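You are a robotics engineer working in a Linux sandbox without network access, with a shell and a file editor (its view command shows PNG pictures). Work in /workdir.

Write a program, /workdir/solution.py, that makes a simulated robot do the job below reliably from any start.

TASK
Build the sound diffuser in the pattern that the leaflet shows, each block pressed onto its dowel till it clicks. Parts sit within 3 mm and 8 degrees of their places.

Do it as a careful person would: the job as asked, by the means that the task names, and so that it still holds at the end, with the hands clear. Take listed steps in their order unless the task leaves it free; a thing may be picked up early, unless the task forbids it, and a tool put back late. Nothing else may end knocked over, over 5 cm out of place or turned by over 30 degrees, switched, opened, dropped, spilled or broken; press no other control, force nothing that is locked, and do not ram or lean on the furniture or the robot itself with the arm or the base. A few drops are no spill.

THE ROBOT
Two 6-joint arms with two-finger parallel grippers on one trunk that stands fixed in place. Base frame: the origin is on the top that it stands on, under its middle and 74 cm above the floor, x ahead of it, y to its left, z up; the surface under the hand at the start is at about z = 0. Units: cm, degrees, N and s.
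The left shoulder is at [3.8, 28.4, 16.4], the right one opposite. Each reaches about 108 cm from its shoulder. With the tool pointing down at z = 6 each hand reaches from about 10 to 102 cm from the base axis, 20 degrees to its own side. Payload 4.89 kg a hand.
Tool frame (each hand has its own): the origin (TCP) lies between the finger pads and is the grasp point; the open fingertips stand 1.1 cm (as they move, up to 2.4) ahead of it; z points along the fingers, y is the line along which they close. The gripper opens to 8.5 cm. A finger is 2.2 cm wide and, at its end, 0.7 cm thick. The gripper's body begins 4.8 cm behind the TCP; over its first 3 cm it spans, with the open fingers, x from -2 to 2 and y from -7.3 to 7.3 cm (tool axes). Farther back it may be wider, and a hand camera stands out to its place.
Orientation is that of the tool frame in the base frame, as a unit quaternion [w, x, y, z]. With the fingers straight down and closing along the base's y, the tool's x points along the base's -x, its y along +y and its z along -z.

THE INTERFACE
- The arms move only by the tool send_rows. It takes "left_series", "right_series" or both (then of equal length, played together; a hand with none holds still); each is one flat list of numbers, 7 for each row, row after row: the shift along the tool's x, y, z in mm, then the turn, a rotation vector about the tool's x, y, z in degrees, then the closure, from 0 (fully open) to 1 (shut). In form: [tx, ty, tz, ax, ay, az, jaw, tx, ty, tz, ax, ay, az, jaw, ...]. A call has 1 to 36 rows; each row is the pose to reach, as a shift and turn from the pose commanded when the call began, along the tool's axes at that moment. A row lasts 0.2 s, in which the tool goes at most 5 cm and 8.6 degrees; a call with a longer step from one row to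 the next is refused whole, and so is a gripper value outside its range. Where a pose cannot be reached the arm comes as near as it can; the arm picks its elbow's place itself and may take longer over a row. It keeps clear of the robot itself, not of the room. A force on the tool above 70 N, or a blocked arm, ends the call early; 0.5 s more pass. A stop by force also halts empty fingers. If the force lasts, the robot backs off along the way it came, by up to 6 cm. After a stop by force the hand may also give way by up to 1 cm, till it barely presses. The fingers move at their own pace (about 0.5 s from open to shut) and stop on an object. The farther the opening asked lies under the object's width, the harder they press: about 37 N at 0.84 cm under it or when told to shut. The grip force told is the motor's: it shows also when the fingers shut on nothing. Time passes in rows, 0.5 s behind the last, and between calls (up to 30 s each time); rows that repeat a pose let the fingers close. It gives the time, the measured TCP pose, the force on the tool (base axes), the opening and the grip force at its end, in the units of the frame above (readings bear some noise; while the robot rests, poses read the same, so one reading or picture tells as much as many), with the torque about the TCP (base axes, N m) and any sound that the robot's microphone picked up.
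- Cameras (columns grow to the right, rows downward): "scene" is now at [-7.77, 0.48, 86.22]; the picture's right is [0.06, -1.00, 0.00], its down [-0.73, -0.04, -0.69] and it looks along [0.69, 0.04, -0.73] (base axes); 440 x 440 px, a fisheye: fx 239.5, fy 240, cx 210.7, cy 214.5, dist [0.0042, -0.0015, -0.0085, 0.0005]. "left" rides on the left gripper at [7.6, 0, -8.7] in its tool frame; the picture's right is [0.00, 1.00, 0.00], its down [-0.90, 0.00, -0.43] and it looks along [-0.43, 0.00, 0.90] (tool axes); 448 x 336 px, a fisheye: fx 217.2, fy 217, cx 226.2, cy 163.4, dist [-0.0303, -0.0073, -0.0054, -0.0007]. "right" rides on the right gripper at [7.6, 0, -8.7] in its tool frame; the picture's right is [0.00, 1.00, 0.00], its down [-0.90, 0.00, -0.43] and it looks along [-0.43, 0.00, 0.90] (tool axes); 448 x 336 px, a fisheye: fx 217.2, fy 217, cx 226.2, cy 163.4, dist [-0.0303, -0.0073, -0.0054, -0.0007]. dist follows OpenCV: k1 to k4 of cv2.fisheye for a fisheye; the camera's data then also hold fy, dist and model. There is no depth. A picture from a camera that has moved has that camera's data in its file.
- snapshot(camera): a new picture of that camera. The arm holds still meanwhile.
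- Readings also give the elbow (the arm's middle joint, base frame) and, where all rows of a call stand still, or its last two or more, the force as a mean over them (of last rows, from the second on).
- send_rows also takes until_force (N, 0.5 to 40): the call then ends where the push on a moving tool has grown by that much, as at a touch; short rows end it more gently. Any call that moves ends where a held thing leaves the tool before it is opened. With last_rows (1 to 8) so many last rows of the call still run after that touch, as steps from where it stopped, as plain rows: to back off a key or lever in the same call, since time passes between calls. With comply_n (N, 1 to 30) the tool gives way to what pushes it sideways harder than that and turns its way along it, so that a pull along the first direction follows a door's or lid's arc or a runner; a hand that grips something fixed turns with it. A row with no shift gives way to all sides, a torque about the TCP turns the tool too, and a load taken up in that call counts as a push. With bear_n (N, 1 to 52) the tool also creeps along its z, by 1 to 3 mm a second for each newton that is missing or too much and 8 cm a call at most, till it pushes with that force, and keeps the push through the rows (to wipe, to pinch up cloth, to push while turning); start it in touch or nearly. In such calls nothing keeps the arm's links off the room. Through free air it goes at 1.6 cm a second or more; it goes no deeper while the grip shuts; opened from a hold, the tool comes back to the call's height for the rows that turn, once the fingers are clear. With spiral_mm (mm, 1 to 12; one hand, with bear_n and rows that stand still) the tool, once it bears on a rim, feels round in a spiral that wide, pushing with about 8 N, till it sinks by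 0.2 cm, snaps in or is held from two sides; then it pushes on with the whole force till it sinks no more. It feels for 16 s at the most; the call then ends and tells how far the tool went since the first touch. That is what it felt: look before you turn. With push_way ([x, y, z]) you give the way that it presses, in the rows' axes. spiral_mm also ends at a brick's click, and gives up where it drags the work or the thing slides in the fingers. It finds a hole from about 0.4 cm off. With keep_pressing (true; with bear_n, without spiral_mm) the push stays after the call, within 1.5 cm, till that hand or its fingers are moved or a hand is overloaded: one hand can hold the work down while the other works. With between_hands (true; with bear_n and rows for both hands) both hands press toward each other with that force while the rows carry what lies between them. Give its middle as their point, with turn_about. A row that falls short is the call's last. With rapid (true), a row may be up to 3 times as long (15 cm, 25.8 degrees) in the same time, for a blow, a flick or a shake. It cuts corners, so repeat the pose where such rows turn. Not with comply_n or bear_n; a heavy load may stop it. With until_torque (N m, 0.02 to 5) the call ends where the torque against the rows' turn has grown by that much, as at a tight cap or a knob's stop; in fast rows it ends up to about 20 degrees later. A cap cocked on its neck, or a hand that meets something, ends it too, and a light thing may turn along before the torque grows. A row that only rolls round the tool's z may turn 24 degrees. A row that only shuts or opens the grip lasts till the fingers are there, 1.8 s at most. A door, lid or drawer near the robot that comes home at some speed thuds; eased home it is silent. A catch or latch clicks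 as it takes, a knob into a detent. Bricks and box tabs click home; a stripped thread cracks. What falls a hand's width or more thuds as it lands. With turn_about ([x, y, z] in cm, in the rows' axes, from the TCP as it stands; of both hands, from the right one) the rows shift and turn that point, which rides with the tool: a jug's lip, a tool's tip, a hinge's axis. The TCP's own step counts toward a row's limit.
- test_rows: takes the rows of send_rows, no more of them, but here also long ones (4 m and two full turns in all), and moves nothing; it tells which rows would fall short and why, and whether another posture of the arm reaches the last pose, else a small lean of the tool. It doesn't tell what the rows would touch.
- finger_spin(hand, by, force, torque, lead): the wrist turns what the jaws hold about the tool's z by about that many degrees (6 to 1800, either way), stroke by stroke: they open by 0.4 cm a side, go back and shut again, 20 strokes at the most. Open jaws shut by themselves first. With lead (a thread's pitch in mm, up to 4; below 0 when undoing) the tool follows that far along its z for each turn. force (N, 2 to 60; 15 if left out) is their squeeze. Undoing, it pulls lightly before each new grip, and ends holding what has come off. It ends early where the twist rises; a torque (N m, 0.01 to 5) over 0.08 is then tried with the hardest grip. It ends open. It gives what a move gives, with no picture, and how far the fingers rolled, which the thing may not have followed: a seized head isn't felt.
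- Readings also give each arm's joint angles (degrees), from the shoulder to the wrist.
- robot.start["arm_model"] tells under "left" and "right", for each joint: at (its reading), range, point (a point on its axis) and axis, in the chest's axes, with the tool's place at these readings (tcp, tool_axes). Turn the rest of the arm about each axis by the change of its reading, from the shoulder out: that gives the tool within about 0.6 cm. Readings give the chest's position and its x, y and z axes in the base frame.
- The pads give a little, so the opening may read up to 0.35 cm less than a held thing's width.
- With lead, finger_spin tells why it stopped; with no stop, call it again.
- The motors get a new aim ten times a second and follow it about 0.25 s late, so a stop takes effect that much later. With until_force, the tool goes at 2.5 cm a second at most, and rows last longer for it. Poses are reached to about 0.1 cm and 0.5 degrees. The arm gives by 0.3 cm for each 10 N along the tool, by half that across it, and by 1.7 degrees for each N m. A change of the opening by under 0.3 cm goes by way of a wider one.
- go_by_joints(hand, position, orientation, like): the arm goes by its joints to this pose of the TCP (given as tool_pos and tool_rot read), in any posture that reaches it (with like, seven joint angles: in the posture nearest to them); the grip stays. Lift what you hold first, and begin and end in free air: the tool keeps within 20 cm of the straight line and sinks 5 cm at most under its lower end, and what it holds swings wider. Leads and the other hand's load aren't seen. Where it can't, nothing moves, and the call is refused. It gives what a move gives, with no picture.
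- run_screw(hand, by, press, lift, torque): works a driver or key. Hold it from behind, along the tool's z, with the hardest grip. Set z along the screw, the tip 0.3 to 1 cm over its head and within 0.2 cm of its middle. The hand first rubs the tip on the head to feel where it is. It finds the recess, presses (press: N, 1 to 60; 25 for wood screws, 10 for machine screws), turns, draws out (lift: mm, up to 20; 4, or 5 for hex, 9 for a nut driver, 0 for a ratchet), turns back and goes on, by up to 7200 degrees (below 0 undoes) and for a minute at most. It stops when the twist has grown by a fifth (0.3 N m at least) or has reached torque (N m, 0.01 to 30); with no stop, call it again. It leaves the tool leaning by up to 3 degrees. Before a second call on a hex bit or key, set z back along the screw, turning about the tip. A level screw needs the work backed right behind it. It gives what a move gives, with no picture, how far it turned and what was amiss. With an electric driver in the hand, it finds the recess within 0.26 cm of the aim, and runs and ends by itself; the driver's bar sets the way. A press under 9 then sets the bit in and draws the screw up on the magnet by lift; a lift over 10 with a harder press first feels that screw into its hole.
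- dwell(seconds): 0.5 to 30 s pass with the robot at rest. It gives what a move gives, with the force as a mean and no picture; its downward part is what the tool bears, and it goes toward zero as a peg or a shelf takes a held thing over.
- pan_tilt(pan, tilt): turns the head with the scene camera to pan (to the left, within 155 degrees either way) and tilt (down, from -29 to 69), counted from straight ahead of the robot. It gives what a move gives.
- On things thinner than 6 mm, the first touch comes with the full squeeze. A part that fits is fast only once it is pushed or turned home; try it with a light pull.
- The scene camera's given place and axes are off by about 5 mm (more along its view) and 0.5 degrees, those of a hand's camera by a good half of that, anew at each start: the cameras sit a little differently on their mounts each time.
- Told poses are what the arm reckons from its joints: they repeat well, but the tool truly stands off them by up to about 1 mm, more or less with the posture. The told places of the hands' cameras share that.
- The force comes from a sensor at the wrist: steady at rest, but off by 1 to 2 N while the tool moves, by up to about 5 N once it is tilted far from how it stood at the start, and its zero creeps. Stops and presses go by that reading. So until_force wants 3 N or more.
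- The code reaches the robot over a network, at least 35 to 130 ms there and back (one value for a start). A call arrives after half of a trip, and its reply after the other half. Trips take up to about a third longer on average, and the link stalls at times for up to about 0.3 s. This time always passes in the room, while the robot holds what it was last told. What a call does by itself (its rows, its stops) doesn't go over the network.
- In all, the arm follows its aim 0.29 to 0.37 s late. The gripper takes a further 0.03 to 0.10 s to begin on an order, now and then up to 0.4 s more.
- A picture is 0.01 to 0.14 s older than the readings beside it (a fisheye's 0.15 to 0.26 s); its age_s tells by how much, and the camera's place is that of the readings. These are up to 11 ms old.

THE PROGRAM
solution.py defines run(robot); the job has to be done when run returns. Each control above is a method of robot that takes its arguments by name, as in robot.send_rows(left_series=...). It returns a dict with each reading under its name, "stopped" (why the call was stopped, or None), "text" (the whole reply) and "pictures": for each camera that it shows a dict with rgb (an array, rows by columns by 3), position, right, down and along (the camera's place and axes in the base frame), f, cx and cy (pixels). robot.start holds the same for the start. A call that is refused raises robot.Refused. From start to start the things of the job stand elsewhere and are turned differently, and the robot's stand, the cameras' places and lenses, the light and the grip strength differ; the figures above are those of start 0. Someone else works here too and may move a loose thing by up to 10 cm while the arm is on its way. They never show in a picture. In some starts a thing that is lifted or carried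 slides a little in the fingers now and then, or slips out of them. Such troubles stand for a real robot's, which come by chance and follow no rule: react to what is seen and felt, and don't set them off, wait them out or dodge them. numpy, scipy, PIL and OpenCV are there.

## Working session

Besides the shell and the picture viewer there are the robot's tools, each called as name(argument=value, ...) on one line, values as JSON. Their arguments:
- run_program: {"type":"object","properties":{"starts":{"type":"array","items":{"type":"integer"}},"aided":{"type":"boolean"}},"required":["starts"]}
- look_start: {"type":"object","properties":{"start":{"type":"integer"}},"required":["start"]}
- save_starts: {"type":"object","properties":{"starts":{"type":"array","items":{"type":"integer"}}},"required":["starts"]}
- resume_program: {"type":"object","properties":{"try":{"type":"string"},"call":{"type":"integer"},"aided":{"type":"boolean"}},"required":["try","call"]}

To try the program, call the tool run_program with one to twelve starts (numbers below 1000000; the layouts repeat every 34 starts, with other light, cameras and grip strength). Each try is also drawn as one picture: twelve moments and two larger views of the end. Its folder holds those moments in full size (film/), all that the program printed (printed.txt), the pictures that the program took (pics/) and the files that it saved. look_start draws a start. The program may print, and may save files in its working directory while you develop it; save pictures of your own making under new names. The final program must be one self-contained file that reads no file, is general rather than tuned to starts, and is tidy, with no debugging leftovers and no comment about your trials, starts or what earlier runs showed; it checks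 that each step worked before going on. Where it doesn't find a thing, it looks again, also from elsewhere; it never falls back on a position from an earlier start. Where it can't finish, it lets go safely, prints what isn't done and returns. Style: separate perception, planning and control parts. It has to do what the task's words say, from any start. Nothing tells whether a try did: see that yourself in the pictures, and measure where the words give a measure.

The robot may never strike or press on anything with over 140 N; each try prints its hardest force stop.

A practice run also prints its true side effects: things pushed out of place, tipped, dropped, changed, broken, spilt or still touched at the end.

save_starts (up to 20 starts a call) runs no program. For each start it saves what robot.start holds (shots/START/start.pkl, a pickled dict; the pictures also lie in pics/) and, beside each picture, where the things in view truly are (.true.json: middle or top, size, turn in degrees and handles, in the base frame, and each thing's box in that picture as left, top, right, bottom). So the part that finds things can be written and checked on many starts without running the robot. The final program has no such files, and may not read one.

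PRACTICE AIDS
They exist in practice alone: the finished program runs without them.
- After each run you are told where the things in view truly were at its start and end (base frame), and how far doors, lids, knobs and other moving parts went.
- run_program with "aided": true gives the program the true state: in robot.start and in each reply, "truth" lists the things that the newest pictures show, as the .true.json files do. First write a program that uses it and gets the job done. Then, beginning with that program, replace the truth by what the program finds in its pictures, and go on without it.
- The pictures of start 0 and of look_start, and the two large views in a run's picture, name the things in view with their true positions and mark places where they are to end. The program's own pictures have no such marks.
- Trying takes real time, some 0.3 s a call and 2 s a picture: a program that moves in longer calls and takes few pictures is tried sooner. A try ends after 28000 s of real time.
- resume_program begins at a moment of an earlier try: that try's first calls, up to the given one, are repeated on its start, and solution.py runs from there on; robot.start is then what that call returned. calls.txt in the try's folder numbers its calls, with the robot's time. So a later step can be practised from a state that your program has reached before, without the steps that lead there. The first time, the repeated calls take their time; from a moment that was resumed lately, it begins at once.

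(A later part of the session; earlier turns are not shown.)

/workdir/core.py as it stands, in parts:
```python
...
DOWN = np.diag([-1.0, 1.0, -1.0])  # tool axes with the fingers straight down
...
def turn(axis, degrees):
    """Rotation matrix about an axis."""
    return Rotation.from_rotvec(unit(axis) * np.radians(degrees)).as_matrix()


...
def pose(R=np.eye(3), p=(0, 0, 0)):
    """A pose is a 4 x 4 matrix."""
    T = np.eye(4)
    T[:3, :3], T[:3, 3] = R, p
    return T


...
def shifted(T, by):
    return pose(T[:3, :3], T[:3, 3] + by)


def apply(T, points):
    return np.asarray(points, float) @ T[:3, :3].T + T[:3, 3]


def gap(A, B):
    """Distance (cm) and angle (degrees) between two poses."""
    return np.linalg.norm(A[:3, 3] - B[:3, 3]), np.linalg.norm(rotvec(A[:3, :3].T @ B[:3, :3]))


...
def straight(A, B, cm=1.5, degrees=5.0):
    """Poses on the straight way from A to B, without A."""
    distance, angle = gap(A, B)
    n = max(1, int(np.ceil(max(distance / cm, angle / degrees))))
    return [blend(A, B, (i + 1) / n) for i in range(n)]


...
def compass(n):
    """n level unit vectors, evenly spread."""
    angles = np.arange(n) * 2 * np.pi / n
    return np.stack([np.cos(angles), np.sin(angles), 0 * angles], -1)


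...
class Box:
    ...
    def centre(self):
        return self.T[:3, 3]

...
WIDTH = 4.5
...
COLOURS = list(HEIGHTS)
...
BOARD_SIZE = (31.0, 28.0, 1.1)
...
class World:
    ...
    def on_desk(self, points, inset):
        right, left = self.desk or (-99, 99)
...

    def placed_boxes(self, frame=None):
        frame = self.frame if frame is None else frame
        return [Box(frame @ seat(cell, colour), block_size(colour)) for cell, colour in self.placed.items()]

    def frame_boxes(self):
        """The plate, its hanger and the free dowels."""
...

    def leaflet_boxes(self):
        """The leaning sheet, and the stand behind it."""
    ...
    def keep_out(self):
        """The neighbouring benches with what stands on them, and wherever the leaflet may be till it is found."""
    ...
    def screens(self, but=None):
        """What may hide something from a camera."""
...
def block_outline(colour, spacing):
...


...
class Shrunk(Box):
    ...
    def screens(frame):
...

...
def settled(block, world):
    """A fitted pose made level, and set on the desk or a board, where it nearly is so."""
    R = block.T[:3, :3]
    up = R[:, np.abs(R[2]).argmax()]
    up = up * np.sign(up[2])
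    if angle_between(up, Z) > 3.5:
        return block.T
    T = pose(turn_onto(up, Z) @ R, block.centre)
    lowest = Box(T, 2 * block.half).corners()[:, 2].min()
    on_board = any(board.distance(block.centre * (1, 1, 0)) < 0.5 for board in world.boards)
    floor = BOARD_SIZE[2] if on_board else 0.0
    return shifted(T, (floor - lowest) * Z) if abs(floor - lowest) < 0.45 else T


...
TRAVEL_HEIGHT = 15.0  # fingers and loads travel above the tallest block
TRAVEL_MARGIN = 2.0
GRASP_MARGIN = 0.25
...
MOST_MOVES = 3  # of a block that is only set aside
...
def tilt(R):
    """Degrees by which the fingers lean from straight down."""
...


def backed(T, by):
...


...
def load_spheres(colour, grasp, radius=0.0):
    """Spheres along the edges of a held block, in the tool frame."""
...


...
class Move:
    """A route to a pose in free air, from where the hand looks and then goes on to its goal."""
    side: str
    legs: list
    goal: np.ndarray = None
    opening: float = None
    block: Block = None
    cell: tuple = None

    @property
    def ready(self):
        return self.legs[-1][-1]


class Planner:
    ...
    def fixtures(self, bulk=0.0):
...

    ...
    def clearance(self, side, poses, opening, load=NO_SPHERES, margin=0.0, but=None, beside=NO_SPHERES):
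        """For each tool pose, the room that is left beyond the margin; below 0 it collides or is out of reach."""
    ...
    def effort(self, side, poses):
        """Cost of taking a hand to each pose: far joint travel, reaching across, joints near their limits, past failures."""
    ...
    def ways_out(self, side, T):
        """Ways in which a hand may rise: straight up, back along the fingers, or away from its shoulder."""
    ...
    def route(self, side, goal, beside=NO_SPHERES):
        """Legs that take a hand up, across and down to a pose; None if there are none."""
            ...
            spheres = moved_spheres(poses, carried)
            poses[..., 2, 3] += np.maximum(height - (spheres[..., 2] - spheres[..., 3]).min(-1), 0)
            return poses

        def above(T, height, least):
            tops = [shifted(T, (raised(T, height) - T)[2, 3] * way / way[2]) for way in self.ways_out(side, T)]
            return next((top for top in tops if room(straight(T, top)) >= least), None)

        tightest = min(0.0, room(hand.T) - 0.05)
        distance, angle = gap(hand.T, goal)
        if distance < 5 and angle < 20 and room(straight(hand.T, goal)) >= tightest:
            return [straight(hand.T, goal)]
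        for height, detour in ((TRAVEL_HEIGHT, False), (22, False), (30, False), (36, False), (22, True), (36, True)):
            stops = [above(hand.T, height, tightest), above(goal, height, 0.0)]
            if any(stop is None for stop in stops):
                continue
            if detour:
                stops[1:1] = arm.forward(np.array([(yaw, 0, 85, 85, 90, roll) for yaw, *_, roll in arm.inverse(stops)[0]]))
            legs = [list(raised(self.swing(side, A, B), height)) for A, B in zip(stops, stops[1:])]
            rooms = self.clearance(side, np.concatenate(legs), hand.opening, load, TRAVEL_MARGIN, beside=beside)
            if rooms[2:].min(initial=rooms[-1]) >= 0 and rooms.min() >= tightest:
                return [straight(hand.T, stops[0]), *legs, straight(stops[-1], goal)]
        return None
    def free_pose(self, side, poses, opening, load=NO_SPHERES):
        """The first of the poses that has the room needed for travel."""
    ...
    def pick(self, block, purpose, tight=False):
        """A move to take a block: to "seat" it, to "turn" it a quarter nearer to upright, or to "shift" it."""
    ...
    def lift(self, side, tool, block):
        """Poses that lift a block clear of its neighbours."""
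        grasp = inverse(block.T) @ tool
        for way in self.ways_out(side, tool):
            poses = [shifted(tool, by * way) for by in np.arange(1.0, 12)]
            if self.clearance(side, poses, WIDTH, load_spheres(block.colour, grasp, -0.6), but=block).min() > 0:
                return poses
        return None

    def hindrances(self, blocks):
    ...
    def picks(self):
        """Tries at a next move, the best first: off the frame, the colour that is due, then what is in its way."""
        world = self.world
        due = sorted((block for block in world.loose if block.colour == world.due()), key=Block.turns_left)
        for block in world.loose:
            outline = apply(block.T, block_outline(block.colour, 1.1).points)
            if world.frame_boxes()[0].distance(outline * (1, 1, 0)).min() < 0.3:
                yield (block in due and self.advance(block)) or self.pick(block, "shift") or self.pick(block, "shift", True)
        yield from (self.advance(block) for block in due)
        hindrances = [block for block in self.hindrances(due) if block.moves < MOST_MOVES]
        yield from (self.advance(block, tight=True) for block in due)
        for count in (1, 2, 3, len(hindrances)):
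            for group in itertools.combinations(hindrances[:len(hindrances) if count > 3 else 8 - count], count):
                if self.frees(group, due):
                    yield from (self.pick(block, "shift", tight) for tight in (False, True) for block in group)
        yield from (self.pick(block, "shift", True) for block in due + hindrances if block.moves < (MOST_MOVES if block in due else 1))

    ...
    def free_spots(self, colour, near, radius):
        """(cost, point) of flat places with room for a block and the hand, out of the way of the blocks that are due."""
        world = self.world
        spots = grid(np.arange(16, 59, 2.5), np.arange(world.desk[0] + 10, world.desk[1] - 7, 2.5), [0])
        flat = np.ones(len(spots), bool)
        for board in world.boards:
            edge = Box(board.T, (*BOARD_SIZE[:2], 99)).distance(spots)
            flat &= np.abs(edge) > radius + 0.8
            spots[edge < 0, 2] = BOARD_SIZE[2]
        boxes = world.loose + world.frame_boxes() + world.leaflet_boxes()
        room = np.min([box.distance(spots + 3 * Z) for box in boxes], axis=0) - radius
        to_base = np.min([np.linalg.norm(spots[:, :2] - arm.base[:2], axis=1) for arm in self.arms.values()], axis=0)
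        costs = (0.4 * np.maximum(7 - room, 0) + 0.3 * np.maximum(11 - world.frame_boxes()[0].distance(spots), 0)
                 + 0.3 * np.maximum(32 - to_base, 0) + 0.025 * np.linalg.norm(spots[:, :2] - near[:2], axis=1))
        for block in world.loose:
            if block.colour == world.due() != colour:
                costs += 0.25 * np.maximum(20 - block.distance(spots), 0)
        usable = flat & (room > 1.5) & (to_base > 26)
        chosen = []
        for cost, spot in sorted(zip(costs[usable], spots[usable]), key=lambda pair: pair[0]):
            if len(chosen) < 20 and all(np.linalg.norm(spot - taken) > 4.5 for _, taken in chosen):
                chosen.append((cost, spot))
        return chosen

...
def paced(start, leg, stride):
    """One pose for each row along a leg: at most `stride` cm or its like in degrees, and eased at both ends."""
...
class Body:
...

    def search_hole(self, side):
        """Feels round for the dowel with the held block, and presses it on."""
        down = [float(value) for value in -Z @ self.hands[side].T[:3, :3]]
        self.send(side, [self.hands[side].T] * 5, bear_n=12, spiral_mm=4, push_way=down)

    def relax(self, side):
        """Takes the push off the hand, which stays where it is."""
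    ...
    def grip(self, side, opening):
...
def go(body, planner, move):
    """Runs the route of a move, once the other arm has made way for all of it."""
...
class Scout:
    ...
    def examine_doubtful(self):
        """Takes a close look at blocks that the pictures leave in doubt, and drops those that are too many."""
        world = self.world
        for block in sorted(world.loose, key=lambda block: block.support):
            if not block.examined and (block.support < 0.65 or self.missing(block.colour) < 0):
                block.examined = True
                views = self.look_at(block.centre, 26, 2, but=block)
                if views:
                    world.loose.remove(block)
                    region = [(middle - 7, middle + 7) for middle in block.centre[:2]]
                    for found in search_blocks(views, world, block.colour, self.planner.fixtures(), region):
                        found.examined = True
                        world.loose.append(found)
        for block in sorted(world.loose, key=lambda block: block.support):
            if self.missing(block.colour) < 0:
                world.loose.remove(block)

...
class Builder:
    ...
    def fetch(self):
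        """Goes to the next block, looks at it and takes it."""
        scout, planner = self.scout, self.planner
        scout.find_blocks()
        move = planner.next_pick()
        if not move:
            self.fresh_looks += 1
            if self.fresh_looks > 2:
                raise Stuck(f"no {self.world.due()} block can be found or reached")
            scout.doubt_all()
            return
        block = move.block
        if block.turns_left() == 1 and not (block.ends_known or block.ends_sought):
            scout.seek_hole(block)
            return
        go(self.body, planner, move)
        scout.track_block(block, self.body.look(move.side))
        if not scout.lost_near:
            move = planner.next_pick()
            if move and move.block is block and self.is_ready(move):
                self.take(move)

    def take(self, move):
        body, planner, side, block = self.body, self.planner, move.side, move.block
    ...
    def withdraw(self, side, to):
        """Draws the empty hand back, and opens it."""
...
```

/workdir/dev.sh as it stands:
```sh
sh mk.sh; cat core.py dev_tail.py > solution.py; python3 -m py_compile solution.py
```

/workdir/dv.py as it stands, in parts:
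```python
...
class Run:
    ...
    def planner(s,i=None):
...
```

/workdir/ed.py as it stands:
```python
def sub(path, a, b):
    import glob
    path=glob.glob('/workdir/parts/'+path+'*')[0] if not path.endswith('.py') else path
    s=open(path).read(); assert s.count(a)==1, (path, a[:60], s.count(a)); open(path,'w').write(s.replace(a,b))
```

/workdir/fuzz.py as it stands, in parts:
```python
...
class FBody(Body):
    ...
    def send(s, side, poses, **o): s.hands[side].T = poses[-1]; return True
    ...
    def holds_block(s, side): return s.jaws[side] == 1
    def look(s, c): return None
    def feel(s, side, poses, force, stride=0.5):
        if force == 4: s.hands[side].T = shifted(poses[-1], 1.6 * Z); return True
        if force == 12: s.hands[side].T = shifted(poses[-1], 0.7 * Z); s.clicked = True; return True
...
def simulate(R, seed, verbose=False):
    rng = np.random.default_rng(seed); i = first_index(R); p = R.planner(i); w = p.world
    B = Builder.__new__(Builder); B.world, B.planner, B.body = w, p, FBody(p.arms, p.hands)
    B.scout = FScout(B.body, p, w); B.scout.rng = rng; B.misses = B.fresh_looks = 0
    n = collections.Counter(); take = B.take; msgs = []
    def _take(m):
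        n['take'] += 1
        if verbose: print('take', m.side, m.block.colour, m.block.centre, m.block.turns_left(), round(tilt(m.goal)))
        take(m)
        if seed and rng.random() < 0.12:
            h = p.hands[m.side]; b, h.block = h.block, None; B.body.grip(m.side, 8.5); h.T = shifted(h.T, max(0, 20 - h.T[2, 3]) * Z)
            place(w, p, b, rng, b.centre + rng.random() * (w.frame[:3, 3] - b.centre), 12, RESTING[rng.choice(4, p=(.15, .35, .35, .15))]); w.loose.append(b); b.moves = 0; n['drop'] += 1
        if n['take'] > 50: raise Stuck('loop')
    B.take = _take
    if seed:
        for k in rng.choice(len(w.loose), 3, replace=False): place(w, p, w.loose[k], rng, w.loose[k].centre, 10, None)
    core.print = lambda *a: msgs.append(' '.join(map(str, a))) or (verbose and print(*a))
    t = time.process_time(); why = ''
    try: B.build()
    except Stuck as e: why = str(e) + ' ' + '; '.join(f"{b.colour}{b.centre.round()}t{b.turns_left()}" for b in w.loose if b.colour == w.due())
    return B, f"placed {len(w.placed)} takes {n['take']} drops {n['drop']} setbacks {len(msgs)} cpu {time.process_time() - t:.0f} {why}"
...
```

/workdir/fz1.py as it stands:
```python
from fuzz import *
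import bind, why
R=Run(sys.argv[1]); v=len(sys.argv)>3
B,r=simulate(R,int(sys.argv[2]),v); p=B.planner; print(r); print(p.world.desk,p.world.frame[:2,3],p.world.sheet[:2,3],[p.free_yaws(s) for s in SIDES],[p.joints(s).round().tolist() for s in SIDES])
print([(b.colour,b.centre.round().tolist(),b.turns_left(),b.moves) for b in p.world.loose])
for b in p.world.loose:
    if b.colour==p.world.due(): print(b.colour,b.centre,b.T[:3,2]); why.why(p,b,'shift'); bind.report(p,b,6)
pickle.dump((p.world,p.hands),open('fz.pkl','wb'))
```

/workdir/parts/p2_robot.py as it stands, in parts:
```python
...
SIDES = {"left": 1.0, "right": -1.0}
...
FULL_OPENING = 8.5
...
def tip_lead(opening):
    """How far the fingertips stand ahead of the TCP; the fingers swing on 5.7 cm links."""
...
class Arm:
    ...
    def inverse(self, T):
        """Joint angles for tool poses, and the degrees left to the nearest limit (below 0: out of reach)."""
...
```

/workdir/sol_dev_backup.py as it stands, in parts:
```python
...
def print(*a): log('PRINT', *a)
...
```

```bash
cd /workdir && python3 - <<'E'
from ed import sub
sub('p5','''        grasp = inverse(block.T) @ tool
        for way in self.ways_out(side, tool):
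            poses = [shifted(tool, by * way) for by in np.arange(1.0, 12)]
            if self.clearance(side, poses, WIDTH, load_spheres(block.colour, grasp, -0.6), but=block).min() > 0:
                return poses
        return None
''','''        load = load_spheres(block.colour, inverse(block.T) @ tool, -0.6)
        lifts = [[shifted(tool, by * way) for by in np.arange(1.0, 12)] for way in self.ways_out(side, tool)]
        lifts = [poses for poses in lifts if self.clearance(side, poses, WIDTH, load, but=block).min() > 0]
        return max(lifts, default=None,
                   key=lambda poses: min(0, self.clearance(side, poses[-1], WIDTH, load, TRAVEL_MARGIN + 0.6, but=block)[0]))

    def slides(self, block):
        """Ways in which a block can slide on the level, the shortest first."""
        world = self.world
        outline = apply(block.T, block_outline(block.colour, 1.5).points)
        things = world.screens(block) + world.frame_boxes() + world.leaflet_boxes() + world.keep_out()
        feet = self.fixtures()
        for slide in (length * way for length in (6, 10, 14) for way in compass(16)):
            path = outline + np.linspace(0, 1, 9)[:, None, None] * slide
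            over = world.board_edge(path) < 0.3
            room = np.min([box.distance(path).min(1) for box in things]
                          + [(np.linalg.norm(path[..., None, :] - feet[:, :3], axis=-1) - feet[:, 3]).min((1, 2))], axis=0)
            if ((over[-1] == over[0].all()).all() and (over <= over[0]).all() and room.min() > min(0.5, room[0] - 0.1)
                    and world.on_desk(path[-1], 1).all() and 8 < (block.centre + slide)[0] < 64):
                yield slide

    def drag(self, block):
        """A move to slide a low block, under the shut fingertips, to where it can be grasped."""
        upright = np.abs(block.T[2, :3]).argmax()
        top = block.centre + block.half[upright] * np.sign(block.T[2, upright]) * block.T[:3, upright]
        if top[2] > 7 or block.moves >= MOST_MOVES:
            return None
        turns = [turn(axis, lean) @ turn(Z, roll) @ DOWN for lean in (0, 15, 30, 42, 54) for axis in compass(12 if lean else 1)
                 for roll in range(0, 360, 45)]
        tools = np.array([backed(pose(R, top + 0.6 * Z), tip_lead(0)) for R in turns])
        trials = [(cost + (tilt(T) / 45) ** 2 + max(0, 1.5 - room), side, T) for side in SIDES
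                  for cost, T, room in zip(self.effort(side, tools), tools, self.clearance(side, tools, 0, but=block)) if room > GRASP_MARGIN]
        for slide in self.slides(block) if trials else ():
            here, block.T = block.T, shifted(block.T, slide)
            graspable, block.T = self.pick(block, "shift"), here
            for _, side, T in sorted(trials, key=lambda trial: trial[0])[:30] if graspable else ():
                end = shifted(T, slide)
                ready = self.free_pose(side, [backed(T, by) for by in (7, 10, 13, 17)], FULL_OPENING)
                path = [*straight(T if ready is None else ready, T), *straight(T, end), *straight(end, backed(end, 7))]
                legs = ready is not None and self.clearance(side, path, 0, but=block).min() > GRASP_MARGIN and self.route(side, ready)
                if legs:
                    return Move(side, legs, T, 0, block, slide=slide)
        return None
''')
sub('p5','''    cell: tuple = None
''','''    cell: tuple = None
    slide: np.ndarray = None  # by how much the block is dragged, where it can't be grasped
''')
sub('p5','''        yield from (self.pick(block, "shift", True) for block in due + hindrances''','''        yield from (self.drag(block) for block in due)
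        yield from (self.pick(block, "shift", True) for block in due + hindrances''')
sub('p5','''        flat = np.ones(len(spots), bool)
        for board in world.boards:
            edge = Box(board.T, (*BOARD_SIZE[:2], 99)).distance(spots)
            flat &= np.abs(edge) > radius + 0.8
            spots[edge < 0, 2] = BOARD_SIZE[2]
''','''        edge = world.board_edge(spots)
        spots[edge < 0, 2] = BOARD_SIZE[2]
''')
sub('p5','usable = flat & (room > 1.5)','usable = (np.abs(edge) > radius + 0.8) & (room > 1.5)')
sub('p3','''    def placed_boxes(self''','''    def board_edge(self, points):
        """Level distance from the nearest board's edge; below 0 over a board."""
        far = np.full(np.shape(points)[:-1], 99.0)
        return np.min([far] + [Box(board.T, (*BOARD_SIZE[:2], 99)).distance(points) for board in self.boards], axis=0)

    def placed_boxes(self''')
sub('p4b','''    on_board = any(board.distance(block.centre * (1, 1, 0)) < 0.5 for board in world.boards)
    floor = BOARD_SIZE[2] if on_board else 0.0
''','''    floor = BOARD_SIZE[2] if world.board_edge(block.centre) < 0.5 else 0.0
''')
sub('p5','''        tightest = min(0.0, room(hand.T) - 0.05)
        distance, angle = gap(hand.T, goal)
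        if distance < 5 and angle < 20 and room(straight(hand.T, goal)) >= tightest:
            return [straight(hand.T, goal)]
        for height, detour in ((TRAVEL_HEIGHT, False), (22, False), (30, False), (36, False), (22, True), (36, True)):
            stops = [above(hand.T, height, tightest), above(goal, height, 0.0)]
''','''        present = room(hand.T)
        distance, angle = gap(hand.T, goal)
        if distance < 5 and angle < 20 and room(straight(hand.T, goal)) >= min(0.0, present - 0.05):
            return [straight(hand.T, goal)]
        ways = ((TRAVEL_HEIGHT, False), (22, False), (30, False), (36, False), (22, True), (36, True))
        for give, (height, detour) in itertools.product((0.05, 0.5) if present < 0 else (0.05,), ways):
            tightest = min(0.0, present - give)
            stops = [above(hand.T, height, tightest), above(goal, height, 0.0)]
''')
sub('p6','''    def search_hole(self, side):
        """Feels round for the dowel with the held block, and presses it on."""
        down = [float(value) for value in -Z @ self.hands[side].T[:3, :3]]
        self.send(side, [self.hands[side].T] * 5, bear_n=12, spiral_mm=4, push_way=down)
''','''    def bear_down(self, side, poses, force, **options):
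        down = [float(value) for value in -Z @ self.hands[side].T[:3, :3]]
        self.send(side, poses, bear_n=force, push_way=down, **options)

    def search_hole(self, side):
        """Feels round for the dowel with the held block, and presses it on."""
        self.bear_down(side, [self.hands[side].T] * 5, 12, spiral_mm=4)

    def wipe(self, side, slide):
        """Slides the hand on the level, with a light push down."""
        T = self.hands[side].T
        self.bear_down(side, [T] * 4 + paced(T, [shifted(T, slide)], 0.5), 6)
''')
sub('p7','''                self.take(move)

''','''                (self.take if move.slide is None else self.drag)(move)

    def drag(self, move):
        """Slides a block along under the shut fingertips, and has it looked at anew."""
        body, side, block = self.body, move.side, move.block
        go(body, self.planner, move)
        body.grip(side, 0)
        if not body.feel(side, [shifted(move.goal, Z)], 6) and body.feel(side, [shifted(move.goal, -1.5 * Z)], 4, 0.25):
            body.wipe(side, move.slide)
            block.T, block.views = shifted(block.T, move.slide / 2), []
        else:
            self.planner.failures.append((side, move.goal))
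        block.examined, block.support, block.moves = False, 0.0, block.moves + 1
        body.relax(side)
        self.withdraw(side, backed(body.hands[side].T, 7))

''')
sub('p7','''region = [(middle - 7, middle + 7) for middle in block.centre[:2]]''','''region = [(middle - 10, middle + 10) for middle in block.centre[:2]]''')
sub('p7','''                        found.examined = True
''','''                        found.examined, found.moves = True, block.moves
''')
sub('fuzz.py','''    B.take = _take
''','''    B.take = _take; drag = B.drag
    def _drag(m):
        n['take'] += 1; T = shifted(m.block.T, m.slide)
        if verbose: print('DRAG', m.side, m.block.colour, m.block.centre, m.slide, round(tilt(m.goal)))
        drag(m); m.block.T = T; msgs.append('drag')
    B.drag = _drag
    for c in COLOURS:
        for b in [b for b in w.loose if b.colour == c][3:]: w.loose.remove(b)
''')
sub('fuzz.py',"    def look(s, c): return None\n","    def look(s, c): return None\n    def wipe(s, side, d): s.hands[side].T = shifted(s.hands[side].T, d)\n")
E
./dev.sh; (python3 fz1.py 013_start1 0 v > o1.txt 2>&1 & python3 fz1.py 013_start2 0 v > o2.txt 2>&1; wait); for f in o1 o2; do sed 's/np.float64//g' $f.txt | grep -v "^take" | tail -12 | cut -c1-220; done
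```

```text
DRAG left blue [ 12.11 -30.49   2.25] [0. 6. 0.] 15
placed 12 takes 16 drops 0 setbacks 1 cpu 19 
((-68.5), (48.5)) [24.63 -8.66] [ 52.8 -10.5] [((-140.0), (140.0)), ((-140.0), (140.0))] [[-15.0, -5.0, 60.0, 55.0, 90.0, 0.0], [40.0, -25.0, 135.0, 109.0, 90.0, 89.0]]
[]
DRAG right orange [ 14.57 -56.38   2.25] [6. 0. 0.] 30
placed 12 takes 18 drops 0 setbacks 1 cpu 24 
((-69.0), (48.0)) [34.05 -8.41] [ 52.  -11.3] [((-140.0), (140.0)), ((-140.0), (140.0))] [[-15.0, -5.0, 60.0, 55.0, 90.0, 0.0], [22.0, -2.0, 118.0, 116.0, 90.0, 23.0]]
[]
```

```bash
cd /workdir; ls; wc -l parts/* dev_tail.py fuzz.py fz1.py; cat mk.sh dev.sh
```

```text
__pycache__
an1.py
an2.py
bind.py
core.py
dev.sh
dev_motion.py
dev_tail.py
dv.py
ed.py
exp1.py
exp2.py
fuzz.py
fz.pkl
fz1.py
head.py
lg
mk.sh
o1.txt
o2.txt
off.py
parts
pics
runs
selfc.py
shots
sm
sol_dev_backup.py
solution.py
start0
t1.py
t2.py
t3.py
t4.py
t5.py
t6.py
t7.py
t8.py
t9.py
tl
tools.py
tri.py
v
why.py
    15 parts/p0_head.py
   151 parts/p1_geometry.py
   143 parts/p2_robot.py
   111 parts/p3_world.py
   316 parts/p4a_views.py
   370 parts/p4b_finders.py
   497 parts/p5_planning.py
   143 parts/p6_control.py
   490 parts/p7_task.py
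    68 dev_tail.py
    93 fuzz.py
     8 fz1.py
  2405 total
cat parts/p0_head.py parts/p1_geometry.py parts/p2_robot.py parts/p3_world.py parts/p4a_views.py parts/p4b_finders.py $(ls parts/p5*.py parts/p6*.py parts/p7*.py 2>/dev/null) > core.py
sh mk.sh; cat core.py dev_tail.py > solution.py; python3 -m py_compile solution.py
```

```bash
cd /workdir; cat parts/p0_head* parts/p1_geometry* parts/p2_robot*
```

```text
"""Builds the sound diffuser: twelve blocks go onto the dowels of the frame, as the leaflet shows.

Parts: geometry, the robot's model, the world model, perception, planning, control, and the job itself.
Units are cm, degrees and N, in the base frame.
"""
import functools
import itertools
from dataclasses import dataclass

import cv2
import numpy as np
from scipy import ndimage
from scipy.optimize import least_squares
from scipy.spatial.transform import Rotation

# ======================================================================================
# Geometry
# ======================================================================================
X, Y, Z = np.eye(3)
DOWN = np.diag([-1.0, 1.0, -1.0])  # tool axes with the fingers straight down


def unit(v):
    v = np.asarray(v, float)
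    return v / (np.linalg.norm(v, axis=-1, keepdims=True) + 1e-12)


def turn(axis, degrees):
    """Rotation matrix about an axis."""
    return Rotation.from_rotvec(unit(axis) * np.radians(degrees)).as_matrix()


def rotvec(R):
    """Rotation vector of a matrix, in degrees."""
    return Rotation.from_matrix(R).as_rotvec(degrees=True)


def wrap(degrees, period=360.0):
    return (degrees + period / 2) % period - period / 2


def heading(v):
    return float(np.degrees(np.arctan2(v[1], v[0])))


def angle_between(a, b):
    return float(np.degrees(np.arccos(np.clip(unit(a) @ unit(b), -1, 1))))


def pose(R=np.eye(3), p=(0, 0, 0)):
    """A pose is a 4 x 4 matrix."""
    T = np.eye(4)
    T[:3, :3], T[:3, 3] = R, p
    return T


def flat_pose(x, y, yaw, z=0.0):
    return pose(turn(Z, yaw), (x, y, z))


def inverse(T):
    return pose(T[:3, :3].T, -T[:3, :3].T @ T[:3, 3])


def shifted(T, by):
    return pose(T[:3, :3], T[:3, 3] + by)


def apply(T, points):
    return np.asarray(points, float) @ T[:3, :3].T + T[:3, 3]


def gap(A, B):
    """Distance (cm) and angle (degrees) between two poses."""
    return np.linalg.norm(A[:3, 3] - B[:3, 3]), np.linalg.norm(rotvec(A[:3, :3].T @ B[:3, :3]))


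def blend(A, B, s):
    """The pose a share s of the straight way from A to B."""
    step = Rotation.from_rotvec(s * rotvec(A[:3, :3].T @ B[:3, :3]), degrees=True).as_matrix()
    return pose(A[:3, :3] @ step, A[:3, 3] + s * (B[:3, 3] - A[:3, 3]))


def straight(A, B, cm=1.5, degrees=5.0):
    """Poses on the straight way from A to B, without A."""
    distance, angle = gap(A, B)
    n = max(1, int(np.ceil(max(distance / cm, angle / degrees))))
    return [blend(A, B, (i + 1) / n) for i in range(n)]


def grid(*axes):
    """All combinations of the given values, one for each row."""
    return np.stack(np.meshgrid(*axes, indexing="ij"), -1).reshape(-1, len(axes)).astype(float)


def compass(n):
    """n level unit vectors, evenly spread."""
    angles = np.arange(n) * 2 * np.pi / n
    return np.stack([np.cos(angles), np.sin(angles), 0 * angles], -1)


def turn_onto(a, b):
    """The least rotation that takes the direction a to b."""
    return turn(np.cross(a, b) + 1e-9 * X, angle_between(a, b))


CORNERS = grid([-1, 1], [-1, 1], [-1, 1])


class Box:
    def __init__(self, T, size):
        self.T, self.half = T, np.asarray(size, float) / 2

    @staticmethod
    def between(low, high):
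        return Box(pose(p=np.add(low, high) / 2), np.subtract(high, low))

    @property
    def centre(self):
        return self.T[:3, 3]

    def corners(self):
        return apply(self.T, CORNERS * self.half)

    def distance(self, points):
        """Signed distance of points from the surface."""
        d = np.abs((points - self.centre) @ self.T[:3, :3]) - self.half
        return np.linalg.norm(np.maximum(d, 0), axis=-1) + np.minimum(d.max(-1), 0)

    def hides(self, eye, points, grow=0.0):
        """Whether the box stands between the eye and each point."""
        R = self.T[:3, :3]
        origin, way = (eye - self.centre) @ R, (points - eye) @ R
        way = np.where(np.abs(way) < 1e-9, 1e-9, way)
        a, b = (-self.half - grow - origin) / way, (self.half + grow - origin) / way
        enter, leave = np.minimum(a, b).max(-1), np.maximum(a, b).min(-1)
        return (enter < leave) & (leave > 0) & (enter < 1)


def bead(a, b, radius, spacing=None):
    """Spheres (x, y, z, r) along a segment; a and b may be stacks of points."""
    a, b = np.asarray(a, float), np.asarray(b, float)
    length = np.linalg.norm(b - a, axis=-1).max()
    s = np.linspace(0, 1, int(np.ceil(length / (spacing or radius) - 1e-6)) + 1)[:, None]
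    centres = a[..., None, :] + s * (b - a)[..., None, :]
    return np.concatenate([centres, np.full(centres.shape[:-1] + (1,), radius)], -1)


def grown(spheres, by):
    return spheres + (0, 0, 0, by)


def sphere_gap(a, b):
    """Least gap between two sets of spheres, or between those of two stacks."""
    squares = ((a[..., :3] ** 2).sum(-1)[..., :, None] + (b[..., :3] ** 2).sum(-1)[..., None, :]
               - 2 * a[..., :3] @ np.swapaxes(b[..., :3], -1, -2))
    return (np.sqrt(np.abs(squares)) - a[..., :, None, 3] - b[..., None, :, 3]).min((-1, -2))


def moved_spheres(T, spheres):
    """Spheres carried by a pose, or by each of a stack of poses."""
    centres = spheres[:, :3] @ np.swapaxes(T[..., :3, :3], -1, -2) + T[..., None, :3, 3]
    radii = np.broadcast_to(spheres[:, 3:], centres.shape[:-1] + (1,))
    return np.concatenate([centres, radii], -1)


# ======================================================================================
# The robot's shape and kinematics
# ======================================================================================
SIDES = {"left": 1.0, "right": -1.0}
CAMERA_AT = np.array([7.6, 0.0, -8.7])  # in the tool frame
FULL_OPENING = 8.5
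SHOULDER_RADIUS = 8.65
BULK = (2.2, 3.4, 1.4, 1.0)  # by this much the shoulder, upper arm, forearm and wrist are stouter than they look
FOOT_BULK = 1.9


def tip_lead(opening):
    """How far the fingertips stand ahead of the TCP; the fingers swing on 5.7 cm links."""
    return 1.1 + np.sqrt(5.715 ** 2 - (3.76 - (FULL_OPENING - opening) / 2) ** 2) - 4.3


@functools.lru_cache(maxsize=None)
def gripper_spheres(opening):
    """Spheres that cover the gripper and its camera, in the tool frame: (pads), (all else)."""
    half, tip = opening / 2, tip_lead(opening)
    crank = (5.5 + 0.1 * opening, -5.7 - 0.3 * opening)
    pads, rest = [], [bead((0, 0, -13.5), (0, 0, -16), 4.0), bead((4.5, 0, -11.5), (6.5, 0, -10.7), 0.9),
                      [(8.15, 0, -9.9, 2.0)]]
    for s in (-1, 1):
        for x in (-0.7, 0, 0.7):
            pads.append(bead((x, s * (half + 0.4), tip - 0.4), (x, s * (half + 0.55), tip - 3.6), 0.42, 0.8))
        for x in (-1, 1):
            rest.append(bead((0.6 * x, s * (half + 1.0), tip - 4.4), (0.6 * x, s * (half + 2.1), tip - 5.0), 0.85, 1.3))
            rest.append(bead((0.6 * x, s * (half + 2.1), tip - 6.2), (0.6 * x, s * crank[0], crank[1]), 0.9, 1.5))
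            rest.append(bead((1.3 * x, s * (half + 0.7), tip - 4.7), (1.3 * x, s * 1.3, -7.6), 0.7, 1.5))
        rest.append([(0, s * 1.0, -6.3, 1.5), (0, s * 2.4, -8.2, 1.9), (0, s * 4.5, -8.2, 1.2)])
    ring = np.radians(np.arange(0, 360, 45))
    rest.append(np.stack([2.5 * np.cos(ring), 2.5 * np.sin(ring), 0 * ring - 11, 0 * ring + 1.5], -1))
    return np.concatenate(pads), np.concatenate(rest)


MAST = np.concatenate([bead((0, 0, 1), (0, 0, 6), 5.3), bead((-3, 0, 13), (4, 0, 13), 3.8),
                       bead((0, 0, 18), (-8, 0, 78), 2.2, 3.0)])


class Arm:
    """Closed-form kinematics of one arm, with the elbow up and the wrist bent down."""

    def __init__(self, side, start):
        model = start["arm_model"][side]
        point, axis = np.array(model["point"]), np.array(model["axis"])
        self.sign = SIDES[side]
        self.base = point[0] + start["chest position"]
        inward = -self.sign * unit(axis[1])
        self.shoulder_offset = (point[1] - point[0]) @ inward
        self.elbow_offset = (point[3] - point[0]) @ inward
        self.wrist_offset = (point[5] - point[0]) @ inward
        self.upper = np.linalg.norm(np.cross(point[3] - point[1], inward))
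        self.fore = np.linalg.norm(point[4] - point[3])
        self.knuckle = abs((point[6] - point[5]) @ unit(axis[5]))
        self.hand = abs((np.array(model["tcp"]) - point[5]) @ unit(axis[6]))
        self.limits = np.delete(np.array(model["range"], float), 2, axis=0)
        self.foot = np.concatenate([bead(self.base - 15 * Z, self.base - 14 * Z, 7.6), bead(self.base - 10 * Z, self.base + 2 * Z, 6.0, 3)])

    def _axes(self, q):
        """Unit vectors along the links for joint angles q (n x 6, degrees)."""
        q = np.radians(q)
        yaw = -self.sign * q[:, 0]
        out = np.stack([np.cos(yaw), np.sin(yaw), 0 * yaw], -1)
        inward = self.sign * np.cross(out, Z)

        def leaning(a):
            return np.sin(a)[:, None] * out + np.cos(a)[:, None] * Z

        pitch = q[:, 1] + q[:, 2] - q[:, 3] + np.pi / 2
        along = np.sin(q[:, 4:5]) * leaning(pitch + np.pi / 2) + np.cos(q[:, 4:5]) * inward
        return inward, leaning(q[:, 1]), leaning(q[:, 1] + q[:, 2]), leaning(pitch), along

    def forward(self, q):
        """Tool poses (n x 4 x 4) for joint angles (n x 6)."""
        inward, upper, fore, knuckle, along = self._axes(q)
        roll = np.radians(self.sign * q[:, 5:6])
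        x = -np.cos(roll) * knuckle + np.sin(roll) * np.cross(along, knuckle)
        T = np.tile(np.eye(4), (len(q), 1, 1))
        T[:, :3, 0], T[:, :3, 1], T[:, :3, 2] = x, np.cross(along, x), along
        T[:, :3, 3] = (self.base + self.wrist_offset * inward + self.upper * upper + self.fore * fore
                       + self.knuckle * knuckle + self.hand * along)
        return T

    def inverse(self, T):
        """Joint angles for tool poses, and the degrees left to the nearest limit (below 0: out of reach)."""
        T = np.asarray(T).reshape(-1, 4, 4)
        along = T[:, :3, 2]
        wrist = T[:, :3, 3] - self.hand * along - self.base
        radius = np.hypot(wrist[:, 0], wrist[:, 1])
        swing = np.arcsin(np.clip(self.wrist_offset / (radius + 1e-9), -1, 1))
        yaw = np.arctan2(wrist[:, 1], wrist[:, 0]) + self.sign * swing
        out = np.stack([np.cos(yaw), np.sin(yaw), 0 * yaw], -1)
        inward = self.sign * np.cross(out, Z)
        bend = np.arccos(np.clip((along * inward).sum(-1), -1, 1))
        pitch = np.arctan2(-along[:, 2], (along * out).sum(-1))
        knuckle = np.sin(pitch)[:, None] * out + np.cos(pitch)[:, None] * Z
        goal = wrist - self.knuckle * knuckle
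        r, h = (goal * out).sum(-1), goal[:, 2]
        cosine = (r * r + h * h - self.upper ** 2 - self.fore ** 2) / (2 * self.upper * self.fore)
        elbow = np.arccos(np.clip(cosine, -1, 1))
        shoulder = np.arctan2(r, h) - np.arctan2(self.fore * np.sin(elbow), self.upper + self.fore * np.cos(elbow))
        x = T[:, :3, 0]
        roll = self.sign * np.arctan2((x * np.cross(along, knuckle)).sum(-1), -(x * knuckle).sum(-1))
        q = np.degrees(np.stack([-self.sign * yaw, shoulder, elbow, shoulder + elbow - pitch + np.pi / 2, bend, roll], -1))
        spare = np.minimum(q - self.limits[:, 0], self.limits[:, 1] - q).min(-1)
        singular = np.stack([80 - np.degrees(swing), q[:, 2] - 12, 72 - np.abs(q[:, 4] - 90)]).min(0)
        return q, np.minimum(spare, singular)

    def links(self, q, bulk=BULK):
        """Spheres that cover the links: (shoulder), (upper arm), (forearm), (wrist)."""
        inward, upper, fore, knuckle, along = self._axes(q)
        base = np.tile(self.base, (len(q), 1))
        shoulder = base + self.shoulder_offset * inward
        top = shoulder + self.upper * upper
        elbow = base + self.elbow_offset * inward + self.upper * upper
        wrist = elbow + self.fore * fore
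        cross = wrist + (self.wrist_offset - self.elbow_offset) * inward
        hub = cross + self.knuckle * knuckle
        groups = ([bead(base + 4 * inward, shoulder + 0.5 * inward, 6.2, 3)],
                  [bead(shoulder + 4 * upper, top, 5.2, 4)],
                  [bead(elbow, wrist, 3.9, 4), bead(elbow + inward, top + 1.5 * inward, 6.2, 4)],
                  [bead(wrist - 2 * inward, cross, 4.3, 3), bead(cross - 2 * knuckle, hub, 4.3, 3),
                   bead(hub - 2 * along, hub + 8 * along, 4.3, 3)])
        return [grown(np.concatenate(group, 1), by) for group, by in zip(groups, bulk)]

    def shoulder_ball(self, yaws):
        """Where the shoulder's bulk lies for each angle of the first joint; it reaches down to the taller blocks."""
        return self.base + self.shoulder_offset * self._axes(np.pad(yaws[:, None], ((0, 0), (0, 5))))[0]

    def spheres(self, poses, opening, bulk=BULK):
        """Spheres that cover all that moves of the arm, for each of the tool's poses."""
        poses = np.reshape(poses, (-1, 4, 4))
        hand = moved_spheres(poses, np.concatenate(gripper_spheres(round(opening, 1))))
        return np.concatenate(self.links(self.inverse(poses)[0], bulk) + [hand], 1)


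@dataclass
class Hand:
    T: np.ndarray  # the commanded pose
    opening: float = FULL_OPENING
    block: object = None  # what it holds
    grasp: np.ndarray = None  # the tool's pose in that block's axes
```

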